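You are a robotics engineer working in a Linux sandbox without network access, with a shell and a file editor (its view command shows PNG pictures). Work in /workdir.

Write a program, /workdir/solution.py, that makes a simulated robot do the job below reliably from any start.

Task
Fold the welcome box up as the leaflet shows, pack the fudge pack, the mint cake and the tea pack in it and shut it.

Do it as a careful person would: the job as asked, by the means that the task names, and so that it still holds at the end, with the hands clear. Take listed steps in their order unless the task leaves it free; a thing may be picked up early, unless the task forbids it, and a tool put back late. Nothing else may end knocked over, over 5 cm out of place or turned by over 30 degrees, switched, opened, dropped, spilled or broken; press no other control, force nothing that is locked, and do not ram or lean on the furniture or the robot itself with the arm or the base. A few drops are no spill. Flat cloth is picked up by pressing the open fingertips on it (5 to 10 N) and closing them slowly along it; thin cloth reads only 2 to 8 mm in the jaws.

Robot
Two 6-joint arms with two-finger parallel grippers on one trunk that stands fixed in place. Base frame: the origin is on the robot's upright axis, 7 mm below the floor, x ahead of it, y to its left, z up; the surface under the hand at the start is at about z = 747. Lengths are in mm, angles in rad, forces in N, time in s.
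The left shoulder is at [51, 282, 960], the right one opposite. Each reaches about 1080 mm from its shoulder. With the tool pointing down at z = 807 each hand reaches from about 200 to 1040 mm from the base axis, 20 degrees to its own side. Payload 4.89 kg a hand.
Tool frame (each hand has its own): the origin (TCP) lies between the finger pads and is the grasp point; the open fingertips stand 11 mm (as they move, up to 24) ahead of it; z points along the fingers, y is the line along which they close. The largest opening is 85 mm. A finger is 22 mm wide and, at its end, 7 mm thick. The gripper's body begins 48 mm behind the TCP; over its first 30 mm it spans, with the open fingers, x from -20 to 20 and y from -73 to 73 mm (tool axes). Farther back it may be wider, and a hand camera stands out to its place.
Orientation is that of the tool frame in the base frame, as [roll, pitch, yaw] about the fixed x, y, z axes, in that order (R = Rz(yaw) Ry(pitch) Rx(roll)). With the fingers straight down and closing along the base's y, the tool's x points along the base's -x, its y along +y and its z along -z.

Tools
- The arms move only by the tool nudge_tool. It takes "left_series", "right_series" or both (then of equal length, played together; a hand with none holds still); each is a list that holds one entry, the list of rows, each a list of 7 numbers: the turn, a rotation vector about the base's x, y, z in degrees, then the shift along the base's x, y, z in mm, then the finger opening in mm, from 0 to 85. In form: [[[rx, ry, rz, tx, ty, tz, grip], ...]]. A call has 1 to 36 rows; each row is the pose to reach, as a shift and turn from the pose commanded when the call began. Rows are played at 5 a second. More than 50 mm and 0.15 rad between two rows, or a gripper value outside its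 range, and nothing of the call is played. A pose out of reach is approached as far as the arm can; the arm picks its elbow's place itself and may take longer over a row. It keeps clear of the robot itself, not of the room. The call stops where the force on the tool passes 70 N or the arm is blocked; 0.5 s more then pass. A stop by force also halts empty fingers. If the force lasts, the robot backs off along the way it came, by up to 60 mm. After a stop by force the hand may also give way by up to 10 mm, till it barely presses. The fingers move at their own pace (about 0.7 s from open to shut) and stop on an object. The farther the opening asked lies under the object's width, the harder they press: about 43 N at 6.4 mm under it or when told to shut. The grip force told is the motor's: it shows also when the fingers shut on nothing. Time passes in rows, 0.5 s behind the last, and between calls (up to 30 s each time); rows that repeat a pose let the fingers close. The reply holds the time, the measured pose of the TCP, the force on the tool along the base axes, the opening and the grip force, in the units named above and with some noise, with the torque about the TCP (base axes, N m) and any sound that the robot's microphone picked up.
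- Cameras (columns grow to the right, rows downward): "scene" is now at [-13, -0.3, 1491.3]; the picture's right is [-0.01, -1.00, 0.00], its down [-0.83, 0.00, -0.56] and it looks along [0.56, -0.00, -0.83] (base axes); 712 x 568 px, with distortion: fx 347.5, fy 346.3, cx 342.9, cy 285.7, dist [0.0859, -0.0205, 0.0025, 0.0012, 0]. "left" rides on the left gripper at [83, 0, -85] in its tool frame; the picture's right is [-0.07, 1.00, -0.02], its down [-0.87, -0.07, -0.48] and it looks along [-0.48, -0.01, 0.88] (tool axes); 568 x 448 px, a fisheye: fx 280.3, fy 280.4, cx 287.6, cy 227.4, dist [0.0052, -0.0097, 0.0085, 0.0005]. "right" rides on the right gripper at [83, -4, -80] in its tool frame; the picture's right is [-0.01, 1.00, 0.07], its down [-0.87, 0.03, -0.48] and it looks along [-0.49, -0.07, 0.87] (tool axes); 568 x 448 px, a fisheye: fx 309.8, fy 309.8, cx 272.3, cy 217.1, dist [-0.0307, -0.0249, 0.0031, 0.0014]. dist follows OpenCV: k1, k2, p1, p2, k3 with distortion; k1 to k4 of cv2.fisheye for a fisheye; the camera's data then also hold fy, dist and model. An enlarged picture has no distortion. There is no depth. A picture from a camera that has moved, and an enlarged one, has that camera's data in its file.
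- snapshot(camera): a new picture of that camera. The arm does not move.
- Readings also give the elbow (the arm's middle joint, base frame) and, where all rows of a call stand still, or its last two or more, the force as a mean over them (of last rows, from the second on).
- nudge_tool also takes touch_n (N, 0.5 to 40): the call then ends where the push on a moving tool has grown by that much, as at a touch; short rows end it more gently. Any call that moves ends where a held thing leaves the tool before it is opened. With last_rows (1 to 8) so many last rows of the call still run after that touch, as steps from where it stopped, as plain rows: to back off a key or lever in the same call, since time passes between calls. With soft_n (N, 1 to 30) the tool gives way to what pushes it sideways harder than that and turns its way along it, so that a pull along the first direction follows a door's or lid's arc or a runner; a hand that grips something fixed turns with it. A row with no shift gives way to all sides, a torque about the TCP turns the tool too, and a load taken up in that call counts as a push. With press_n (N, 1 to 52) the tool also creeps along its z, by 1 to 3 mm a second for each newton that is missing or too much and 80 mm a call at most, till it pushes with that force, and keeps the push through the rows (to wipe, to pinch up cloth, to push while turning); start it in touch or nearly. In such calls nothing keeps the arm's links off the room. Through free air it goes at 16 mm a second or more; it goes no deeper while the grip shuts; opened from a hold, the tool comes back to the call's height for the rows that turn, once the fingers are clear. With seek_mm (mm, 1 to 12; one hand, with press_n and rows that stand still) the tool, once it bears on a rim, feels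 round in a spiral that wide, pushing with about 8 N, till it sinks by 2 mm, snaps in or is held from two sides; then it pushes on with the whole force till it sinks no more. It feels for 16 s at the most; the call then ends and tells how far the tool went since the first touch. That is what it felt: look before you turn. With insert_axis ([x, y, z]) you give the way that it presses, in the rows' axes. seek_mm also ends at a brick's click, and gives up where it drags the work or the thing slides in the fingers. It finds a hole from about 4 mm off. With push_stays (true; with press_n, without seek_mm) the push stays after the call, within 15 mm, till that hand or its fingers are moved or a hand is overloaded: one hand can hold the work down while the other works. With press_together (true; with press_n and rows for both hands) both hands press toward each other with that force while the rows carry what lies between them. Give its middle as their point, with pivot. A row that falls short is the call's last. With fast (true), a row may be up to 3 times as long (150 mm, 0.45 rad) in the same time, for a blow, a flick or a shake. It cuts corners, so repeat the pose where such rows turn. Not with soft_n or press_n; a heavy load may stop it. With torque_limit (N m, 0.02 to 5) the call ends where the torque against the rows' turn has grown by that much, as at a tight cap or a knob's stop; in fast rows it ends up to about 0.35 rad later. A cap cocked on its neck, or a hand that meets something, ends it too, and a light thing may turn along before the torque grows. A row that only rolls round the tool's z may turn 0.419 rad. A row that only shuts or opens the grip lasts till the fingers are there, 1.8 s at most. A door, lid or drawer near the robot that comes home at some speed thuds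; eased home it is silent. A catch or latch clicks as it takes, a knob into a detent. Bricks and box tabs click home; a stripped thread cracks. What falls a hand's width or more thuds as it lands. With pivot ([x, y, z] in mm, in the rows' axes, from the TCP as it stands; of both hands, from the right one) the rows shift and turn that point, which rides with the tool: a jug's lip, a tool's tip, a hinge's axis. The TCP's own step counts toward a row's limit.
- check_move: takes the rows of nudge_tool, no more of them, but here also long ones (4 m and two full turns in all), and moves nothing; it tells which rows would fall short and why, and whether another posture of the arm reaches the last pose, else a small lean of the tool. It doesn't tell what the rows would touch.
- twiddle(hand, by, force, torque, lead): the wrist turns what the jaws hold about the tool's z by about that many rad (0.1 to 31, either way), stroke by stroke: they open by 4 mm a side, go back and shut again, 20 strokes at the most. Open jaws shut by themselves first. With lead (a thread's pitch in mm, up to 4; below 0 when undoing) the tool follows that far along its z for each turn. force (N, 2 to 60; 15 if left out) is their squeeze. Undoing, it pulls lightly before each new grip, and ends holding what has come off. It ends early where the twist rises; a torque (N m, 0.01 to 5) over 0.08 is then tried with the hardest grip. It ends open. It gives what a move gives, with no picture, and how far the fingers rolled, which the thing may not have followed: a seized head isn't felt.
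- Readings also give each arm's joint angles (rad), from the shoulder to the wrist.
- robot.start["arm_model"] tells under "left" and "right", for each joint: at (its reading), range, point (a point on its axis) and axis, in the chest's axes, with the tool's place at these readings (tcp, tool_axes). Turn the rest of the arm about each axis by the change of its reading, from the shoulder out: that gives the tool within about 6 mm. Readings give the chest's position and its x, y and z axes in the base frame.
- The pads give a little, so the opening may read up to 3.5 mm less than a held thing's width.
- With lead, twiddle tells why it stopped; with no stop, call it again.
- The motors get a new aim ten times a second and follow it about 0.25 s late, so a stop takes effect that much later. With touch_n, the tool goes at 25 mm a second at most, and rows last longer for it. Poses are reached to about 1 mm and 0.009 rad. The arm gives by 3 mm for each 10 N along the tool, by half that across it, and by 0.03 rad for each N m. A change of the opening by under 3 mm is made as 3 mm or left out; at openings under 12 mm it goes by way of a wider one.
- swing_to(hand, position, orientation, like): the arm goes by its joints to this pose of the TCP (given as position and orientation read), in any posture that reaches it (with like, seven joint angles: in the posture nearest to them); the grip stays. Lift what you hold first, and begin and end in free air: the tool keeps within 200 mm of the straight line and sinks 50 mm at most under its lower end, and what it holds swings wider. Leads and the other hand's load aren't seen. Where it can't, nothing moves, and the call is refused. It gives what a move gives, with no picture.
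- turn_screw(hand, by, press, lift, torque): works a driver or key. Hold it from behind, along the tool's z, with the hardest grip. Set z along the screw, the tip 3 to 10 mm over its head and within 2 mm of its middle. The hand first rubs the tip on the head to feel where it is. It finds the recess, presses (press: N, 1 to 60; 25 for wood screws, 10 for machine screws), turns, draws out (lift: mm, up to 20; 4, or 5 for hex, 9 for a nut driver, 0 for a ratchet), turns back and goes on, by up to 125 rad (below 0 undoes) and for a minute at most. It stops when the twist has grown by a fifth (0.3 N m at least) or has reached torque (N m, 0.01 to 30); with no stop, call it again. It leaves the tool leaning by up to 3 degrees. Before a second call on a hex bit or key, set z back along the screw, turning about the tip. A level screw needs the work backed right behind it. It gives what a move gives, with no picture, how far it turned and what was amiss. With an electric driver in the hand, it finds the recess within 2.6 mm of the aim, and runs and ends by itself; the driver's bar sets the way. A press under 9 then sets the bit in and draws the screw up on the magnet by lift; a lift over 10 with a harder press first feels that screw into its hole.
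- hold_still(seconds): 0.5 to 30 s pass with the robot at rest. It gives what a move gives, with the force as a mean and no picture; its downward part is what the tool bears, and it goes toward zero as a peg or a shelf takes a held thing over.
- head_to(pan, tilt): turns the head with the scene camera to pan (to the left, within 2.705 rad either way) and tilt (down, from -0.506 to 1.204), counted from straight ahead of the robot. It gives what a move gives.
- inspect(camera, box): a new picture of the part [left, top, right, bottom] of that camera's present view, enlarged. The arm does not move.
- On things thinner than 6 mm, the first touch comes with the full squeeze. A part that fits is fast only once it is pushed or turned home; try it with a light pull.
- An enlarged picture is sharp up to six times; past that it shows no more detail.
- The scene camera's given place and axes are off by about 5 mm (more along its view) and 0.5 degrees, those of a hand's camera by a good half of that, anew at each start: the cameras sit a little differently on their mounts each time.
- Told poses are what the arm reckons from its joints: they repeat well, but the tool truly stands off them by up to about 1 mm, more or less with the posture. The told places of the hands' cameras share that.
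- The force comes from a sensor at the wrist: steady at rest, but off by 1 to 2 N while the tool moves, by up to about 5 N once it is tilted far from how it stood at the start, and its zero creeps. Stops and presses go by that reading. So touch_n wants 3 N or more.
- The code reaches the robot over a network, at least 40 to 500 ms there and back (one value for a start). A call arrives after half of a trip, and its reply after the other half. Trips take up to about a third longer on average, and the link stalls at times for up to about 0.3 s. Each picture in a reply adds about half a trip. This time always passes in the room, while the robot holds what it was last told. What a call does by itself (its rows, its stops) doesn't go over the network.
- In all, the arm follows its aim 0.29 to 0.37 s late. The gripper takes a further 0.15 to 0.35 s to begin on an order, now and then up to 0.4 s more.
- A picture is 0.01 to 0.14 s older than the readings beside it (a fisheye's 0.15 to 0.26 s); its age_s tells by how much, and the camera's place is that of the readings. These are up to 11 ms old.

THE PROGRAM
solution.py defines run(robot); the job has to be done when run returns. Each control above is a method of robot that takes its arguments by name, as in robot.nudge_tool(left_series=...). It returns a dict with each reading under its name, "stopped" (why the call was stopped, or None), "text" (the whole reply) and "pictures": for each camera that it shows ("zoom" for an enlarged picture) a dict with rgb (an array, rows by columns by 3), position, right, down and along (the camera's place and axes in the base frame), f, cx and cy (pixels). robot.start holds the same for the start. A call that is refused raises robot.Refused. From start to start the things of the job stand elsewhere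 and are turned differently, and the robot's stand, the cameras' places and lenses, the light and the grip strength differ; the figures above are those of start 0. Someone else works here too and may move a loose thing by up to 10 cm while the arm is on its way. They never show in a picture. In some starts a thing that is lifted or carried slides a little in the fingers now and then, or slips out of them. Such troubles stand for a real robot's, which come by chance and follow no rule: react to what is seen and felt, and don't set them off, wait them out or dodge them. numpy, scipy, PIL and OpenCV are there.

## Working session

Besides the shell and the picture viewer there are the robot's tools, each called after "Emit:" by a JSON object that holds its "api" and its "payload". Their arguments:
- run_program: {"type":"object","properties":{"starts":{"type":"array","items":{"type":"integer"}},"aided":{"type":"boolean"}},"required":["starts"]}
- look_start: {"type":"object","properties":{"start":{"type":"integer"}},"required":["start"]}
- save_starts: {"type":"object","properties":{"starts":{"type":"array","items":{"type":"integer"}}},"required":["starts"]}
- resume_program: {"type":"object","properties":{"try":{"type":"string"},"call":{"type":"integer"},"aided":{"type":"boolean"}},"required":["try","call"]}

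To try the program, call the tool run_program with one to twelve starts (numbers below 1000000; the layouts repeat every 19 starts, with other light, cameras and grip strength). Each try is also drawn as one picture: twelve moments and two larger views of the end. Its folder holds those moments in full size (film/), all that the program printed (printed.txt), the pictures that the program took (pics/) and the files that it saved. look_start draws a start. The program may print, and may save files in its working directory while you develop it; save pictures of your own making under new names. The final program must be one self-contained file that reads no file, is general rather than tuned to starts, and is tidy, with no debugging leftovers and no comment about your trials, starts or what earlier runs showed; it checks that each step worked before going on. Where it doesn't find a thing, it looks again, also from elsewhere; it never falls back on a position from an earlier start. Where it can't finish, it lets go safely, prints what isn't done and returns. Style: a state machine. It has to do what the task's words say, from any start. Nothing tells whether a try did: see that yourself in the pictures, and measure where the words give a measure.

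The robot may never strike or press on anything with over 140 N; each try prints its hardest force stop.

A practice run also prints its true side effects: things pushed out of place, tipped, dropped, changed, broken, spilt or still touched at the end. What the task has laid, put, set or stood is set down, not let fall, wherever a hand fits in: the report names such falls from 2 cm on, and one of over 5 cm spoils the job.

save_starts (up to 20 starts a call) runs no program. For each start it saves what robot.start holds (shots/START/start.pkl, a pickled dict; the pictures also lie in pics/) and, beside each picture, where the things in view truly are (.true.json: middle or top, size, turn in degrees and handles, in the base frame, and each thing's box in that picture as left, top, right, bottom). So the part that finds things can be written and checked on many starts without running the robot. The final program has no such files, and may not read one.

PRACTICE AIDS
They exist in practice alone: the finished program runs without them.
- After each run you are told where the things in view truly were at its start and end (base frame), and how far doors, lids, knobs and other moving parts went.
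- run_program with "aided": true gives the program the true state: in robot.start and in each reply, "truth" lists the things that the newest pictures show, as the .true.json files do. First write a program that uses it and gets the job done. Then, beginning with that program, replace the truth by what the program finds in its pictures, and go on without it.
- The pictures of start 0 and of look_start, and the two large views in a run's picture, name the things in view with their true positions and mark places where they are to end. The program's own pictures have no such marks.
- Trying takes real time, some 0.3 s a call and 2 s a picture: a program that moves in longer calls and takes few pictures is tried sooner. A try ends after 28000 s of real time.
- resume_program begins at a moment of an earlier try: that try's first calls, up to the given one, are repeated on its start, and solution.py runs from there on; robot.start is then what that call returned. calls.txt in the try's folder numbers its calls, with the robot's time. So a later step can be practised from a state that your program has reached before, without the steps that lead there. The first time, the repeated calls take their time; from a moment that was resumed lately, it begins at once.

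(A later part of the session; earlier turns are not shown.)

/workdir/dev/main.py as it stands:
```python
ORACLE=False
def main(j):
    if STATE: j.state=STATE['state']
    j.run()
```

```bash
cd /workdir && cat dev/final.sh dev/build.sh && wc -l src/*.py
```

```text
cd /workdir; cat src/*.py > solution.py; python3 -m py_compile solution.py && python3 dev/lint.py solution.py; wc -l solution.py; date
cd /workdir
python3 - "$@" <<'P' > /tmp/state.py
import sys,json,glob,base64,os,re
if len(sys.argv)>2:
    d=glob.glob(f'runs/{sys.argv[1]}')[0]
    S=json.load(open(d+'/states.json')); st=S[sys.argv[2]]; st['known']={k:S['packs'][v] for k,v in st.get('known',{}).items()}
    print('BASE=%s\nSTATE=%r'%(sys.argv[2],st))
    if os.path.exists(d+'/site.npz'): print('MAPS=%r'%base64.b64encode(open(d+'/site.npz','rb').read()))
    else: print(*re.findall(r'^MAPS=.*',open(d+'/solution.py').read(),re.M))
else: print('BASE=0\nSTATE=None')
P
cat src/*.py dev/hooks.py /tmp/state.py dev/main.py > solution.py; python3 -m py_compile solution.py; date
  215 src/10_motion.py
   89 src/20_model.py
  446 src/30_sight.py
  114 src/40_site.py
  441 src/50_folding.py
  192 src/55_packing.py
  406 src/60_job.py
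 1903 total
```

```bash
cd /workdir && cat src/60_job.py
```

```text
USUAL_TABLE_HEIGHT, HEAD_TILT = 745.0, 0.92
PACKED_U, FINGER_TAPER = 85.0, 0.7
SAME_TROUBLE_LIMIT = 4
UNREADABLE_PICTURE = (cv2.error, IndexError, ValueError)
LID_CREASES = ("lid", "flap", "left wing", "right wing")


def stages_of(crease, folds):
    return [{crease: fold} for fold in folds]


class Job:
    """The state machine.

    Each state looks at the work. If its step is done it names the next state;
    if not, it does the step and is entered again, so that the result is checked.
    """

    # state: (what it is for, how often it may act)
    STATES = {
        "find_blank": ("finding the box blank", 3),
        "choose_site": ("finding the packs", 3),
        "clear_site": ("moving the packs out of the way", 10),
        "place_blank": ("laying the blank straight", 6),
        "raise_front": ("folding the front wall up", 4),
        "raise_back": ("folding the back wall up", 4),
        "place_box": ("bringing the box within reach", 3),
        "straighten_lid": ("setting the lid upright", 2),
        "fold_ears": ("folding the ears in", 5),
        "square_walls": ("setting the walls upright", 3),
        "roll_sides": ("rolling the side walls over", 6),
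        "fill_box": ("packing the fudge pack, the mint cake and the tea pack", 14),
        "crease_flap": ("folding the tuck flap", 3),
        "shut_lid": ("shutting the lid", 4),
    }

    def __init__(self, robot):
        self.robot = robot
        self.arms = Arms(robot)
        self.eyes = Eyes(robot)
        self.box = self.site = self.view = self.view_taken_after = None
        self.state, self.acts_left = "find_blank", 0
        self.in_doubt, self.tries = False, Counter()

    def run(self):
        while self.state != "done":
            purpose, self.acts_left = self.STATES[self.state]
            following, troubles = None, Counter()
            while following is None:
                try:
                    following = getattr(self, self.state)()
                except (StepFailed, self.robot.Refused, *UNREADABLE_PICTURE) as trouble:
                    print(f"Trouble with {purpose}: {trouble}")
                    troubles[str(trouble)] += 1
                    self.let_go()
                if following is None and (self.acts_left == 0 or SAME_TROUBLE_LIMIT in troubles.values()):
                    names = list(self.STATES)
                    print("Not done:", "; ".join(self.STATES[name][0] for name in names[names.index(self.state):]))
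                    return
                self.acts_left -= 1
            self.state = following
        print("The box is folded, packed and shut.")

    @property
    def hands(self):
        return Folding(self.arms, self.box.frame, self.confirm_place)

    def let_go(self):
        """Opens jaws that have shut on card and takes the hands away."""
        arms = self.arms
        arms.carrying = False
        try:
            for side in HAND:
                gap = arms.read(side, "finger_gap")
                if gap > 1.5 and arms.read(side, "grip_force") > 4:
                    arms.grip(side, gap + 18)
            if self.box is not None:
                self.hands.withdraw(130)
        except (StepFailed, self.robot.Refused) as trouble:
            print(f"Trouble with taking the hands away: {trouble}")

    def may_act(self):
        if self.acts_left == 0:
            raise StepFailed("it still is not right")

    def look(self, *choices, creases=()):
        """Finds the box again, picks the best fit from each list of folds and measures the creases."""
        def chosen(view, box, tolerance):
            for options in choices:
                box = max(map(box.folded, options), key=lambda box: view.agreement(box, tolerance))
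            return box

        def identified(box):
            box = self.view.search(chosen(self.view, box, 7), 12, 3, 4)
            return self.view.fit(chosen(self.view, self.view.fit(box), 4), creases)

        def variants(box):
            return [box] + [box.folded(folds) for options in choices for folds in options]

        if self.view_taken_after is not self.arms.reply:
            self.view, self.view_taken_after = self.eyes.close_up(variants(self.box)), self.arms.reply
        box = identified(self.box)
        if self.view.agreement(box) < 0.8:
            wide = self.eyes.snapshot()
            box = wide.search(chosen(wide, wide.search(box, 150, 45, 10), 10), 20, 6, 4)
            self.view = self.eyes.close_up(variants(box))
            box = identified(box)
        if self.view.agreement(box) < 0.7:
            raise StepFailed("the box does not look as it should")
        self.box = box
        return box.folds

    def confirm_place(self):
        """Glances past the arms at the box. A doubt is raised once; the closer look that follows settles it."""
        view = self.eyes.snapshot()
        here, raised_before = view.agreement(self.box, 8), self.in_doubt
        self.in_doubt = here < 0.62 and view.agreement(view.search(self.box, 112, 24, 8), 8) > here + 0.15
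        if self.in_doubt and not raised_before:
            raise StepFailed("the box seems to have been moved")

    def standing_fold(self, name):
        """How far the front wall or an ear is folded; 0 unless it is seen to stand."""
        fold = self.view.cut_edge(self.box, name)
        if fold is not None:
            self.box = self.box.folded({name: fold})
        return fold or 0.0

    def scan(self, found_in):
        """Looks straight ahead, and then to both sides until found_in is true of a view."""
        found = found_in(self.eyes.snapshot())
        for pan in (0.35, -0.35):
            if not found:
                self.robot.head_to(pan=pan, tilt=HEAD_TILT)
                found = found_in(self.eyes.snapshot())
                self.robot.head_to(pan=0.0, tilt=HEAD_TILT)
                self.eyes.snapshot()
        return found

    def peek(self, side):
        """A hand camera's view of what the lid hides from the head, and the part of the table that it covers."""
        frame = self.box.frame
        for lean in (0, 20, 35):
            way = [frame.pose(side * u, v, 290, lean=side * lean, pitch=lean, spin=side * 90)
                   for u, v in ((290, 0), (190, 170))]
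            if self.arms.can_reach(side, way):
                self.arms.move(side, *way)
                break
        view, middle = self.eyes.snapshot(HAND[side]), frame.to_base([side * 170, 220, 0])[:2]
        self.hands.withdraw()
        return view, Grid(middle - (240, 190), middle + (240, 190), 2.5)

    def find_packs(self, names):
        packs = {}

        def enlarged(guess):
            return sightings(self.eyes.zoom(guess.outline(), 35), guess.name, guess.surroundings(110, 1.5), self.box)

        def found_in(view, grid=Grid((230, -680), (1080, 680), 2.5)):
            for name in set(names) - set(packs):
                seen = sightings(view, name, grid, self.box)[:3]
                if len(seen) > 1 and seen[0].clarity < seen[1].clarity + 0.1 and view is self.eyes.wide:
                    seen = sorted((pack for guess in seen for pack in enlarged(guess)), key=lambda pack: -pack.clarity)
                if seen:
                    packs[name] = seen[0]
            return len(packs) == len(names)

        if self.scan(found_in) or any(found_in(*self.peek(side)) for side in HAND):
            return [packs[name] for name in names]
        raise StepFailed("cannot see the " + " or the ".join(name for name in names if name not in packs))

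    def spot_blank(self, view):
        blank = view.search(Box(Frame(540, 0, USUAL_TABLE_HEIGHT, 0)), 340, 180, 14)
        blank = view.fit(view.search(blank, 16, 6, 5))
        self.box = blank if view.agreement(blank, 9) > 0.7 else None
        return self.box is not None

    def find_blank(self):
        arms, eyes = self.arms, self.eyes
        arms.move_both({side: [vec(*arms.aim[side][:2], USUAL_TABLE_HEIGHT + 310, *arms.aim[side][3:]),
                               rest_pose(side, USUAL_TABLE_HEIGHT)] for side in HAND})
        self.robot.head_to(pan=0.0, tilt=HEAD_TILT)
        if not self.scan(self.spot_blank):
            raise StepFailed("cannot see the blank")
        blank = self.box
        over, views, heights = Frame(*blank.frame.origin, 0), [], []
        for side in HAND:
            for way in (-side, side):
                arms.move(side, over.pose(way * 60, 30, 160, spin=way * 80))
                views.append((HAND[side], eyes.snapshot(HAND[side])))
            arms.move(side, over.pose(0, 0, 40, spin=side * 60))
            if not arms.shift(side, (0, 0, -80), touch_n=4):
                raise StepFailed("cannot feel the table")
            heights.append(arms.measured(side)[2] - CARD)
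            arms.move(side, over.pose(0, 0, 80, spin=side * 60), rest_pose(side, heights[-1]))
        view = eyes.snapshot()
        blank = view.fit(view.search(blank.moved(0, 0, 0, np.mean(heights) - USUAL_TABLE_HEIGHT), 24, 3, 6))
        views.append(("scene", eyes.close_up([blank])))
        self.box = eyes.calibrate(views, blank)
        if min(view.agreement(self.box) for _, view in views) < 0.55:
            raise StepFailed("the blank was moved")
        return "choose_site"

    def choose_site(self):
        packs = self.find_packs(PACKS)
        self.eyes.table = Table(self.eyes.wide, self.box, packs)
        self.site = Site(self.eyes.table, self.box.frame, packs)
        return "clear_site"

    def clear_site(self):
        packs = self.find_packs(PACKS)
        in_the_way = [pack for pack in packs if self.site.is_in_the_way(pack) and self.tries[f"{pack.name} aside"] < 3]
        if not in_the_way:
            return "place_blank"
        self.may_act()
        pack = max(in_the_way, key=lambda pack: np.linalg.norm(pack.frame.origin - self.site.erect.origin))
        side = self.site.hand_for(pack)
        self.tries[f"{pack.name} aside"] += 1
        Packing(self.arms, self.eyes, self.box, side, pack).put_aside(self.site.place_aside(pack, side, packs))
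        self.hands.withdraw()

    def is_at(self, goal, within):
        corners = [(-236, 0, 0), (236, 0, 0), (0, 308, 0)]
        return np.linalg.norm(self.box.frame.to_base(corners) - goal.to_base(corners), axis=1).max() < within

    def place_blank(self):
        self.look()
        frame = self.box.frame
        if self.is_at(self.site.flat, 9 if self.acts_left > 3 else 20):
            return "raise_front"
        self.may_act()
        track = [step for step in self.site.track(frame, self.site.flat) if abs(step.heading - frame.heading) < 75]
        self.hands.slide(track, 100, -(frame.heading + track[-1].heading) / 2)
        self.box = Box(Frame(*track[-1].origin, wrapped(track[-1].heading)))

    def raise_front(self):
        outcomes = [{"front": fold, "left front ear": ears, "right front ear": ears}
                    for fold, ears in ((0, 0), (10, 0), (20, 0), (32, 0), (45, 0), (60, 0), (85, -14))]
        fold = self.look(outcomes, creases=("front",))["front"]
        if fold > 25 and self.standing_fold("front") > (85.3 if self.tries["front wall"] < 2 else 80):
            self.box = self.box.folded({"left front ear": -14, "right front ear": -14})
            return "raise_back"
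        self.may_act()
        hands = self.hands
        hands.hold_for_front_wall()
        if fold < 11:
            hands.pry_front_wall()
        else:
            hands.bear_down(LEFT, 36)
        hands.stand_front_wall(161 if fold > 70 else 155)
        self.tries["front wall"] += 1
        hands.withdraw()

    def raise_back(self):
        low = [{"back": back, "lid": lid}
               for back, lid in ((0, 0), (0, 12), (8, 12), (15, 12), (22, 12), (30, 12), (45, 12), (60, 12))]
        high = [{"back": back, "lid": lean - back, "left back ear": -12, "right back ear": -12}
                for back in (78, 88, 98) for lean in range(68, 118, 4)]
        folds = self.look(low + high, creases=("back", "left back ear", "right back ear", *LID_CREASES))
        if folds["back"] > 78:
            return "place_box"
        self.may_act()
        hands, lead = self.hands, self.site.lead
        if folds["back"] < 12:
            hands.pry_lid(lead)
            hands.lift_back_wall(lead)
        hands.stand_back_wall(lead)

    def place_box(self):
        self.look(creases=("back", *LID_CREASES))
        if self.is_at(self.site.erect, 13 if self.acts_left > 1 else 25):
            return "straighten_lid"
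        self.may_act()
        self.hands.slide([self.site.erect], 205, 0)
        self.box = Box(self.site.erect, self.box.folds)

    def straighten_lid(self):
        """A lid that leans forward would be in the way of the side walls and of the packing hand."""
        if self.look(stages_of("back", range(70, 102, 4)), creases=("back", *LID_CREASES))["lid"] < 6:
            return "fold_ears"
        self.may_act()
        self.hands.stand_back_wall(self.site.lead)
        self.box = self.box.folded({"lid": 0})

    def fold_ears(self):
        ears = [f"{hand} back ear" for hand in HAND.values()]
        folds = self.look(stages_of("back", range(70, 102, 4)),
                          *[stages_of(ear, (-12, 15, 40, 65, 90)) for ear in ears], creases=("back", *LID_CREASES))
        self.standing_fold("front")
        for side, hand in HAND.items():
            ends = [-1, 1]
            if self.tries[f"{hand} ears"]:
                seen = self.standing_fold(f"{hand} front ear"), folds[f"{hand} back ear"]
                ends = [end for end, fold in zip(ends, seen) if fold < 80]
            if ends:
                self.may_act()
                self.hands.fold_ears(side, ends)
                self.tries[f"{hand} ears"] += 1
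                return None
        return "square_walls"

    def square_walls(self):
        back = self.look(stages_of("back", range(70, 102, 4)), creases=("back", *LID_CREASES))["back"]
        front = self.standing_fold("front")
        if min(front, back) > 85.5 or self.acts_left == 0:
            return "roll_sides"
        hands, lead = self.hands, self.site.lead
        hands.hold_floor(-lead, self.box.frame.pose(lead * 225, 20, 60, spin=lead * 90), 22)
        if front < 87:
            hands.square_front_wall(lead)
        if back < 87:
            hands.square_back_wall(lead)
        hands.withdraw()

    def roll_sides(self):
        stages = ((0, 0, 0), (0, 1, 26), (29, 1, 26), (50, 25, 30), (55, 52, 40), (70, 55, 55), (90, 88, 92))
        creases = {side: [f"{hand} {panel}" for panel in ("outer", "rim", "inner")] for side, hand in HAND.items()}
        folds = self.look(*[[dict(zip(names, stage)) for stage in stages] for names in creases.values()],
                          creases=("back", *LID_CREASES))
        for side in (RIGHT, LEFT):
            outer, _, inner = (folds[name] for name in creases[side])
            if outer > 85:
                continue
            self.may_act()
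            hands = self.hands
            hands.hold_floor(-side, self.box.frame.pose(side * 252, 0, 30, spin=side * 90), 33)
            if inner < 12:
                hands.pry_side_wall(side)
            if outer < 15:
                hands.lift_side_wall(side)
            hands.crease_rim(side)
            hands.roll_side_wall(side)
            hands.seat_rim(side)
            hands.withdraw()
            return None
        self.box = self.box.folded({"front": 90, "back": 90} | {name: 90 for name in PANELS if "ear" in name})
        return "fill_box"

    def fill_box(self):
        """Lays the long packs in and slides them to the side walls; the tea goes between them."""
        self.look(creases=LID_CREASES)
        known = self.eyes.known
        spans = {name: span for name, pack in known.items()
                 if (span := find_packed(self.view, pack, self.box)) is not None}
        missing = [name for name in PACKS if name not in spans]
        if not missing:
            return "crease_flap"
        self.may_act()
        row = sorted(spans, key=lambda name: spans[name].mean())
        taken = [spans[name] + vec(-1, 1) * FINGER_TAPER * (known[name].height - 16) for name in row]
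        gaps = np.concatenate([[-WING_U], *taken, [WING_U]]).reshape(-1, 2)
        widest = 1 if len(row) == 2 and gaps[1, 1] > gaps[1, 0] else np.diff(gaps).argmax()
        for index, name in enumerate(row):
            side, width = LEFT if index < widest else RIGHT, known[name].width
            inner, goal = side * spans[name].mean() - width / 2, PACKED_U - width
            if inner < goal - 6 and index - widest in (-1, 0) and self.tries[name] < 2:
                self.tries[name] += 1
                self.hands.push_pack(side, side * max(inner - 18, side * gaps[widest].mean()), side * (goal - 12))
                return None
        self.fetch(self.find_packs(missing), gaps[widest].mean())

    def fetch(self, packs, free_u):
        pack, side = packs[0], self.site.hand_for(packs[0])
        packing = Packing(self.arms, self.eyes, self.box, side, pack)
        if packing.is_by_box():
            packing.drag_from_box()
        elif packing.can_bring_to(packing.gate()):
            u = free_u if pack.name == MIDDLE_PACK else 26 * np.sign(free_u or side)
            packing.put_in_box(np.clip(u, -26, 26), self.confirm_place)
        else:
            packing.put_aside(self.site.place_aside(pack, side, packs))
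        self.hands.withdraw()

    def crease_flap(self):
        self.look(creases=LID_CREASES)
        self.may_act()
        self.hands.crease_flap(self.site.lead)
        self.box = self.box.folded({"flap": 48})
        self.hands.withdraw()
        return "shut_lid"

    def shut_lid(self):
        outcomes = [{"lid": lid, "flap": flap, "left wing": wing, "right wing": wing} for lid, flap, wing in (
            (-2, 48, 0), (-2, 48, 25), (-2, 48, 50), (10, 48, 55), (10, 48, 80), (20, 48, 55), (20, 48, 80),
            (32, 48, 55), (32, 48, 85), (45, 48, 88), (90, 90, 89))]
        folds = self.look(outcomes, creases=("lid", "left wing", "right wing"))
        lid = self.view.logo_fold(self.box) or folds["lid"]
        tucked = lid > 68 and (self.view.cut_edge(self.box, "front") or 0) > 82
        if tucked and lid > 87:
            return "done"
        self.may_act()
        hands, lead = self.hands, self.site.lead
        if lid < 40:
            hands.fold_wings(lead, {side: folds[f"{hand} wing"] for side, hand in HAND.items()}, max(lid, 0))
        elif not tucked:
            if lid > 55:
                hands.reopen_lid(-lead)
            hands.hold_lid(lead)
        if not tucked:
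            hands.tuck_flap(-lead)
        hands.press_lid()


def run(robot):
    Job(robot).run()
```

```bash
cd /workdir && cat src/55_packing.py src/40_site.py && sh dev/build.sh
```

```text
# The hand as balls [x, y, z from the fingertips, radius]; the tray and its upright lid as blocks (middle, half sizes).
HAND_BALLS = np.array([(0, side * y, z, radius) for side in HAND
                       for y, z, radius in ((40, -12, 13), (46, -55, 22), (42, -90, 25))]
                      + [(0, 0, -140, 42), (83, 0, -105, 34), (-45, 0, -175, 35)], float)
BOX_BLOCKS = (((0, 0, 33), (104, 66, 33)), ((0, 65, 123), (147, 8, 123)))


class Packing:
    """One hand's moves with a pack, which it holds across its width."""

    PITCH, ROOM, CLEAR, HIGH, GATE_U = 12.0, 22.0, 35.0, 84.0, 275.0
    GRIP_N = 6.0

    def __init__(self, arms, eyes, box, side, pack):
        self.arms, self.eyes, self.box, self.side, self.pack = arms, eyes, box, side, pack
        self.pitch = self.PITCH

    @property
    def tips(self):
        """How high above the pack's underside the fingertips take hold."""
        return (9.7 if self.pack.name == MIDDLE_PACK else 4.2) + PAD_HALF_WIDTH * abs(sin(self.pitch))

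    def at(self, frame, lift, u=0.0, v=0.0, gap=None):
        return frame.pose(u, v, self.tips + lift, pitch=self.pitch,
                          gap=self.arms.aim[self.side][6] if gap is None else gap)

    def viewpoint(self, frame):
        return frame.pose(0, 55, 95, pitch=min(self.pitch, 0), gap=self.pack.width + self.ROOM)

    def gate(self):
        """The place from which the pack goes in, so far out that the turning hand clears the lid's wing."""
        return Frame(*self.box.frame.to_base([self.side * self.GATE_U, 0, 0]), self.box.frame.heading)

    def over_wall(self, u):
        frame = self.box.frame
        return [self.at(frame, self.CLEAR, self.side * 170), self.at(frame, self.HIGH, self.side * 145),
                self.at(frame, self.HIGH, u, 2)]

    def way_to(self, goal):
        """From the pack's place to just over the goal; to the gate, it leads round the wing."""
        frame, start = self.box.frame, self.pack.frame
        (u, v, _), (goal_u, goal_v, _) = frame.from_base([start.origin, goal.origin])
        behind = v > goal_v + 100 and abs(u) < abs(goal_u) and self.box.folds["back"] > 45
        corner = [Frame(*frame.to_base([goal_u, v - 40, 0]), start.heading)] if behind else []
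        return [self.at(place, self.CLEAR) for place in (start, *corner, goal)]

    def is_by_box(self):
        """Whether the hand would touch the standing box while it takes the pack."""
        poses = (self.viewpoint(self.pack.frame), self.at(self.pack.frame, 50), self.at(self.pack.frame, 0))
        balls = self.box.frame.from_base([pose[:3] + HAND_BALLS[:, :3] @ tool_axes(pose).T for pose in poses])
        rooms = [np.linalg.norm(np.maximum(np.abs(balls - middle) - half, 0), axis=2) - HAND_BALLS[:, 3]
                 for middle, half in BOX_BLOCKS]
        return self.box.folds["back"] > 45 and np.min(rooms) < 0

    def can_bring_to(self, goal):
        frame = self.pack.frame
        way = [self.viewpoint(frame), self.at(frame, 50), self.at(frame, 0), *self.way_to(goal), self.at(goal, 0)]
        return self.arms.can_reach(self.side, way)

    def locate(self):
        """Finds the pack with the hand's camera; returns how far its corners are from where they were expected."""
        view, name, expected = self.eyes.snapshot(HAND[self.side]), self.pack.name, self.pack.frame
        seen = sightings(view, name, self.pack.surroundings(190, 2), self.box)
        if not seen:
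            raise StepFailed(f"the {name} is not where it should be")
        pack = self.pack = sharpened(view, seen[0])
        turned = wrapped(pack.frame.heading - expected.heading, 180)
        pack.frame = Frame(*pack.frame.origin, expected.heading + turned)
        return np.hypot(np.linalg.norm(pack.frame.origin - expected.origin), 50 * sin(turned))

    def offset_from(self, frame, lift=0.0):
        """How far the hand's camera shows the pack to be from this place; glare may hide its print."""
        view, pack = self.eyes.snapshot(HAND[self.side]), self.pack
        seen = top_print(view, frame, lift + pack.height)
        offset = min(outline_shift(view, pack, frame, lift), *(print_shift(top, seen) for top in pack.prints))
        if offset < 4:
            pack.prints.append(seen)
        return offset

    def line_up(self):
        """Brings the open jaws just over the pack, following it if it has been moved."""
        arms, side = self.arms, self.side
        for _ in range(4):
            if self.is_by_box():
                raise StepFailed(f"the {self.pack.name} lies too near the box")
            arms.move(side, self.viewpoint(self.pack.frame))
            if self.locate() < 18:
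                frame, gap = self.pack.frame, self.pack.width + self.ROOM
                arms.move(side, *[self.at(frame, self.pack.height + rise, gap=gap) for rise in (30, 6)])
                if self.offset_from(frame) < 6:
                    return
        raise StepFailed(f"the {self.pack.name} does not stay put")

    def take(self):
        arms, side = self.arms, self.side
        self.line_up()
        frame = self.pack.frame
        if arms.move(side, self.at(frame, 0), touch_n=5) and frame.from_base(arms.aim[side][:3])[2] > self.tips + 3:
            raise StepFailed(f"a finger met something beside the {self.pack.name}")
        self.squeeze()

    def squeeze(self):
        """A deep bite would dent the pack, and jaws that barely touch it rattle."""
        arms, side = self.arms, self.side
        for bite in (3.9, 5.2, 6.5, 8.0):
            arms.grip(side, self.pack.width + 7)
            gap = arms.grip(side, self.pack.width - bite)
            if arms.read(side, "grip_force") > self.GRIP_N:
                self.pack.width, arms.carrying = gap + 1, True
                self.eyes.known[self.pack.name] = self.pack
                return
        raise StepFailed(f"the jaws found no {self.pack.name}")

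    def is_held(self):
        return self.arms.read(self.side, "grip_force") > 2

    def carry(self, *poses):
        self.arms.move(self.side, *poses, speed=150)
        if not self.is_held():
            raise StepFailed(f"the {self.pack.name} slipped out")

    def set_down(self, frame, floor=0.0, u=0.0, v=0.0, leeway=13.0):
        arms, side = self.arms, self.side
        arms.move(side, self.at(frame, floor - 3, u, v), touch_n=3.5)
        if frame.from_base(arms.aim[side][:3])[2] > floor + self.tips + leeway:
            raise StepFailed(f"the {self.pack.name} met something on its way down")
        arms.carrying = False
        arms.grip(side, self.pack.width + 5.5)
        arms.move(side, self.at(frame, floor + 38, u, v))

    @contextmanager
    def holding(self, goal):
        """Takes the pack; if something then goes wrong, it is laid back where it was."""
        self.take()
        try:
            yield
        except Exception:
            if self.is_held():
                u, v, _ = self.box.frame.from_base(self.arms.aim[self.side][:3])
                way_out = self.over_wall(u)[::-1] if abs(u) < 170 and abs(v) < 30 else []
                self.carry(*way_out, *self.way_to(goal)[::-1])
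                self.set_down(self.pack.frame, leeway=np.inf)
            raise

    def put_aside(self, spot):
        """Moves the pack without turning it. The hand leans if it must; failing that, it drags the pack."""
        origin, lying = self.pack.frame.origin, self.pack.frame.heading
        for self.pitch, heading in itertools.product((self.PITCH, -10, 28, -28), (lying, wrapped(lying + 180))):
            self.pack.frame, goal = Frame(*origin, heading), Frame(*spot, heading)
            if abs(heading) < 135 and self.can_bring_to(goal):
                with self.holding(goal):
                    self.carry(*self.way_to(goal), self.at(goal, 22))
                    self.set_down(goal)
                return
        self.drag(origin + (spot - origin) * min(1, 120 / np.linalg.norm(spot - origin)), 0, (0, -25, 25, -40, 40))

    def drag(self, end, heading, pitches):
        """A fingertip on its top draws the pack along the table, at the first of the pitches that reaches."""
        def finger(place, w):
            return Frame(*place, heading).pose(0, 0, w, lean=side * 20, pitch=pitch, spin=side * 90)

        arms, side, start = self.arms, self.side, self.pack.frame.origin
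        for pitch in pitches:
            way = [finger(end, 150), finger(start, 100), finger(start, 10), finger(end, 10)]
            if arms.can_reach(side, way):
                break
        else:
            raise StepFailed(f"the {self.pack.name} is out of reach")
        arms.move(side, *way[:2])
        if not arms.move(side, way[2], touch_n=3.5) or arms.aim[side][2] > start[2] + self.pack.height + 15:
            raise StepFailed(f"no {self.pack.name} under the finger")
        level = arms.aim[side][2] - start[2] - 4 * MM_PER_N
        arms.move(side, finger(start, level), finger(end, level), finger(end, level + 15), speed=60)

    def drag_from_box(self):
        frame = self.box.frame
        u, v, _ = frame.from_base(self.pack.frame.origin)
        end = frame.to_base([self.side * max(self.side * u + 60, 240), v, 0])
        self.drag(end, frame.heading, [np.interp(v, [-90, 60, 70], [10, 20, -30])])

    def put_in_box(self, u, confirm_place):
        frame = self.box.frame
        with self.holding(self.gate()):
            self.carry(*self.way_to(self.gate()))
            confirm_place()
            self.carry(*self.over_wall(u))
            if self.offset_from(Frame(*frame.to_base([u, 2, 0]), frame.heading), self.HIGH) > 10:
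                raise StepFailed(f"the {self.pack.name} slid in the jaws")
            self.set_down(frame, CARD, u, 2, leeway=18)
        self.arms.move(self.side, self.at(frame, 95, u, -5))


def from_shoulder(side, points):
    return np.linalg.norm(np.asarray(points)[..., :2] - (60, -side * 420), axis=-1)


def wrapped(degrees, period=360):
    return (degrees + period / 2) % period - period / 2


class Site:
    """Where on the table the box is folded, and which hand leads.

    The long flat blank has to fit between the table's edge and what stands behind it.
    Once the lid is up, the box can go to where both hands reach all round it.
    """

    def __init__(self, table, blank, packs):
        self.table = table
        spots = np.array([(x, y, heading) for x in range(370, 720, 5)
                          for y in range(-200, 201, 20) for heading in range(-18, 19, 3)], float)

        def effort(frame):
            way = np.linalg.norm(spots[:, :2] - frame.origin[:2], axis=1)
            turned = np.abs(wrapped(spots[:, 2] - frame.heading))
            return 0.01 * way + 0.02 * turned + 0.025 * np.abs(spots[:, 2])

        def crowding(*oblongs):
            count = 0
            for pack in packs:
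                (x, y), heading = np.moveaxis(pack.outline()[:, :2] - spots[:, None, :2], -1, 0), spots[:, 2:]
                u, v = x * sin(heading) - y * cos(heading), x * cos(heading) + y * sin(heading)
                count += np.any([(np.abs(u) < half) & (v > -145) & (v < end) for half, end in oblongs], axis=(0, 2))
            return 0.8 * count

        def worth(room):
            return np.minimum(room, 0.2 * room)

        def best(scores):
            x, y, heading = spots[scores.argmax()]
            return Frame(x, y, blank.origin[2], heading)

        erect = {side: worth(self.room_erect(spots, side)) for side in HAND}
        flat = {side: worth(self.room_flat(spots, side)) + 0.5 * np.maximum(erect[side], -1) - effort(blank)
                - crowding((250, 140), (165, 320)) for side in HAND}
        self.lead = RIGHT if flat[RIGHT].max() > flat[LEFT].max() - 1 else LEFT
        self.flat = best(flat[self.lead])
        self.erect = best(erect[self.lead] - effort(self.flat) - crowding((275, 148), (205, 280)))
        swept = [outline for frame in self.track(blank, self.flat) for outline in Box(frame).outlines().values()]
        worked = self.erect.to_base([(-262, -135, 0), (262, -135, 0), (262, 135, 0), (-262, 135, 0)])
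        hidden = self.erect.to_base([(-215, 135, 0), (215, 135, 0), (195, 270, 0), (130, 380, 0),
                                     (-130, 380, 0), (-195, 270, 0)])
        pried = self.flat.to_base([(self.lead * u, v, 0) for u, v in ((80, 220), (150, 220), (150, 285), (80, 285))])
        self.margins = -TABLE_GRID.depth(TABLE_GRID.covered([*swept, worked, hidden, pried]))

    @staticmethod
    def spread(spots, points):
        """Points of the box's frame in the base frame, for each of the spots [x, y, heading]."""
        (u, v), (x, y, heading) = np.array(points, float).T, spots.T[..., None]
        return np.stack([x + u * sin(heading) + v * cos(heading), y - u * cos(heading) + v * sin(heading)], -1)

    def room_flat(self, spots, lead):
        def at(*points):
            return self.spread(spots, points)

        far_end = [(side * u, v) for side in HAND for u, v in ((25, 309), (75, 308), (87, 295), (146, 226), (236, 60))]
        helper_wrist = at(*[(-lead * u, -194) for u in (88, 170, 250)])
        return np.minimum(np.hstack([
            self.table.clearance(at(*far_end)) - 16,
            self.table.inset(at((0, -143), (-150, -105), (150, -105), (-270, -10), (270, -10))),
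            0.3 * (830 - from_shoulder(lead, at((lead * 150, 225)))),
            0.3 * (from_shoulder(-lead, helper_wrist) - 250),
            0.3 * (helper_wrist[..., 0] - 226)]).min(axis=1), 10)

    def room_erect(self, spots, lead):
        def at(*points):
            return self.spread(spots, points)

        return np.minimum(0.3 * np.hstack([
            self.table.clearance(at(*[(u, v) for u in (-200, -100, 0, 100, 200) for v in (60, 150)])) - 25,
            self.table.inset(at((0, -100), (-270, -20), (270, -20))) - 20,
            830 - from_shoulder(lead, at((lead * 150, 225))),
            at((-88, -307), (88, -307))[..., 0] - 226,
            *[from_shoulder(side, at((side * 361, -112), (side * 88, -307))) - (290, 330)
              for side in HAND]]).min(axis=1), 10)

    def track(self, start, goal):
        """Frames that take the flat blank to the goal, clear of what stands behind it."""
        way, turned, frames = goal.origin - start.origin, wrapped(goal.heading - start.heading), []
        for share in np.linspace(0, 1, int(max(np.linalg.norm(way) / 20, abs(turned) / 5)) + 2):
            blank = Box(Frame(*start.origin + way * share, start.heading + turned * share))
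            rim = blank.edges(blank.frame.origin)[:, 0]
            clear = [back for back in range(0, 100, 3) if self.table.clearance(rim - (back, 0, 0)).min() > 12]
            frames.append(blank.moved(-clear[0] if clear and 0 < share < 1 else 0, 0, 0).frame)
        return frames

    def hand_for(self, pack):
        """The hand on the pack's side of the box; for a pack in line with the box, the nearer one."""
        u = self.erect.from_base(pack.frame.origin)[0]
        return RIGHT if (u if abs(u) > 150 else -pack.frame.origin[1]) > 0 else LEFT

    def is_in_the_way(self, pack):
        return sample(self.margins, TABLE_GRID.pixels([*pack.outline(), pack.frame.origin])).min() < 8

    def place_aside(self, pack, side, packs):
        """The nearest spot out of the way where this hand can pick the pack up again."""
        spots = TABLE_GRID.points(pack.frame.origin[2])
        reach, others = from_shoulder(side, spots), [other for other in packs if other is not pack]
        room = np.min([self.margins - 76, self.table.insets - 100, self.table.clearances - 130,
                       reach - 380, 830 - reach, spots[..., 0] - 340, 560 - np.abs(spots[..., 1]),
                       side * self.erect.from_base(spots)[..., 0] - 250,
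                       *[np.linalg.norm(spots - other.frame.origin, axis=2) - 125 for other in others]], axis=0)
        score = np.minimum(room, 0) - 0.05 * np.linalg.norm(spots - pack.frame.origin, axis=2)
        return spots.reshape(-1, 3)[score.argmax()]
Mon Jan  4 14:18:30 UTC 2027
```

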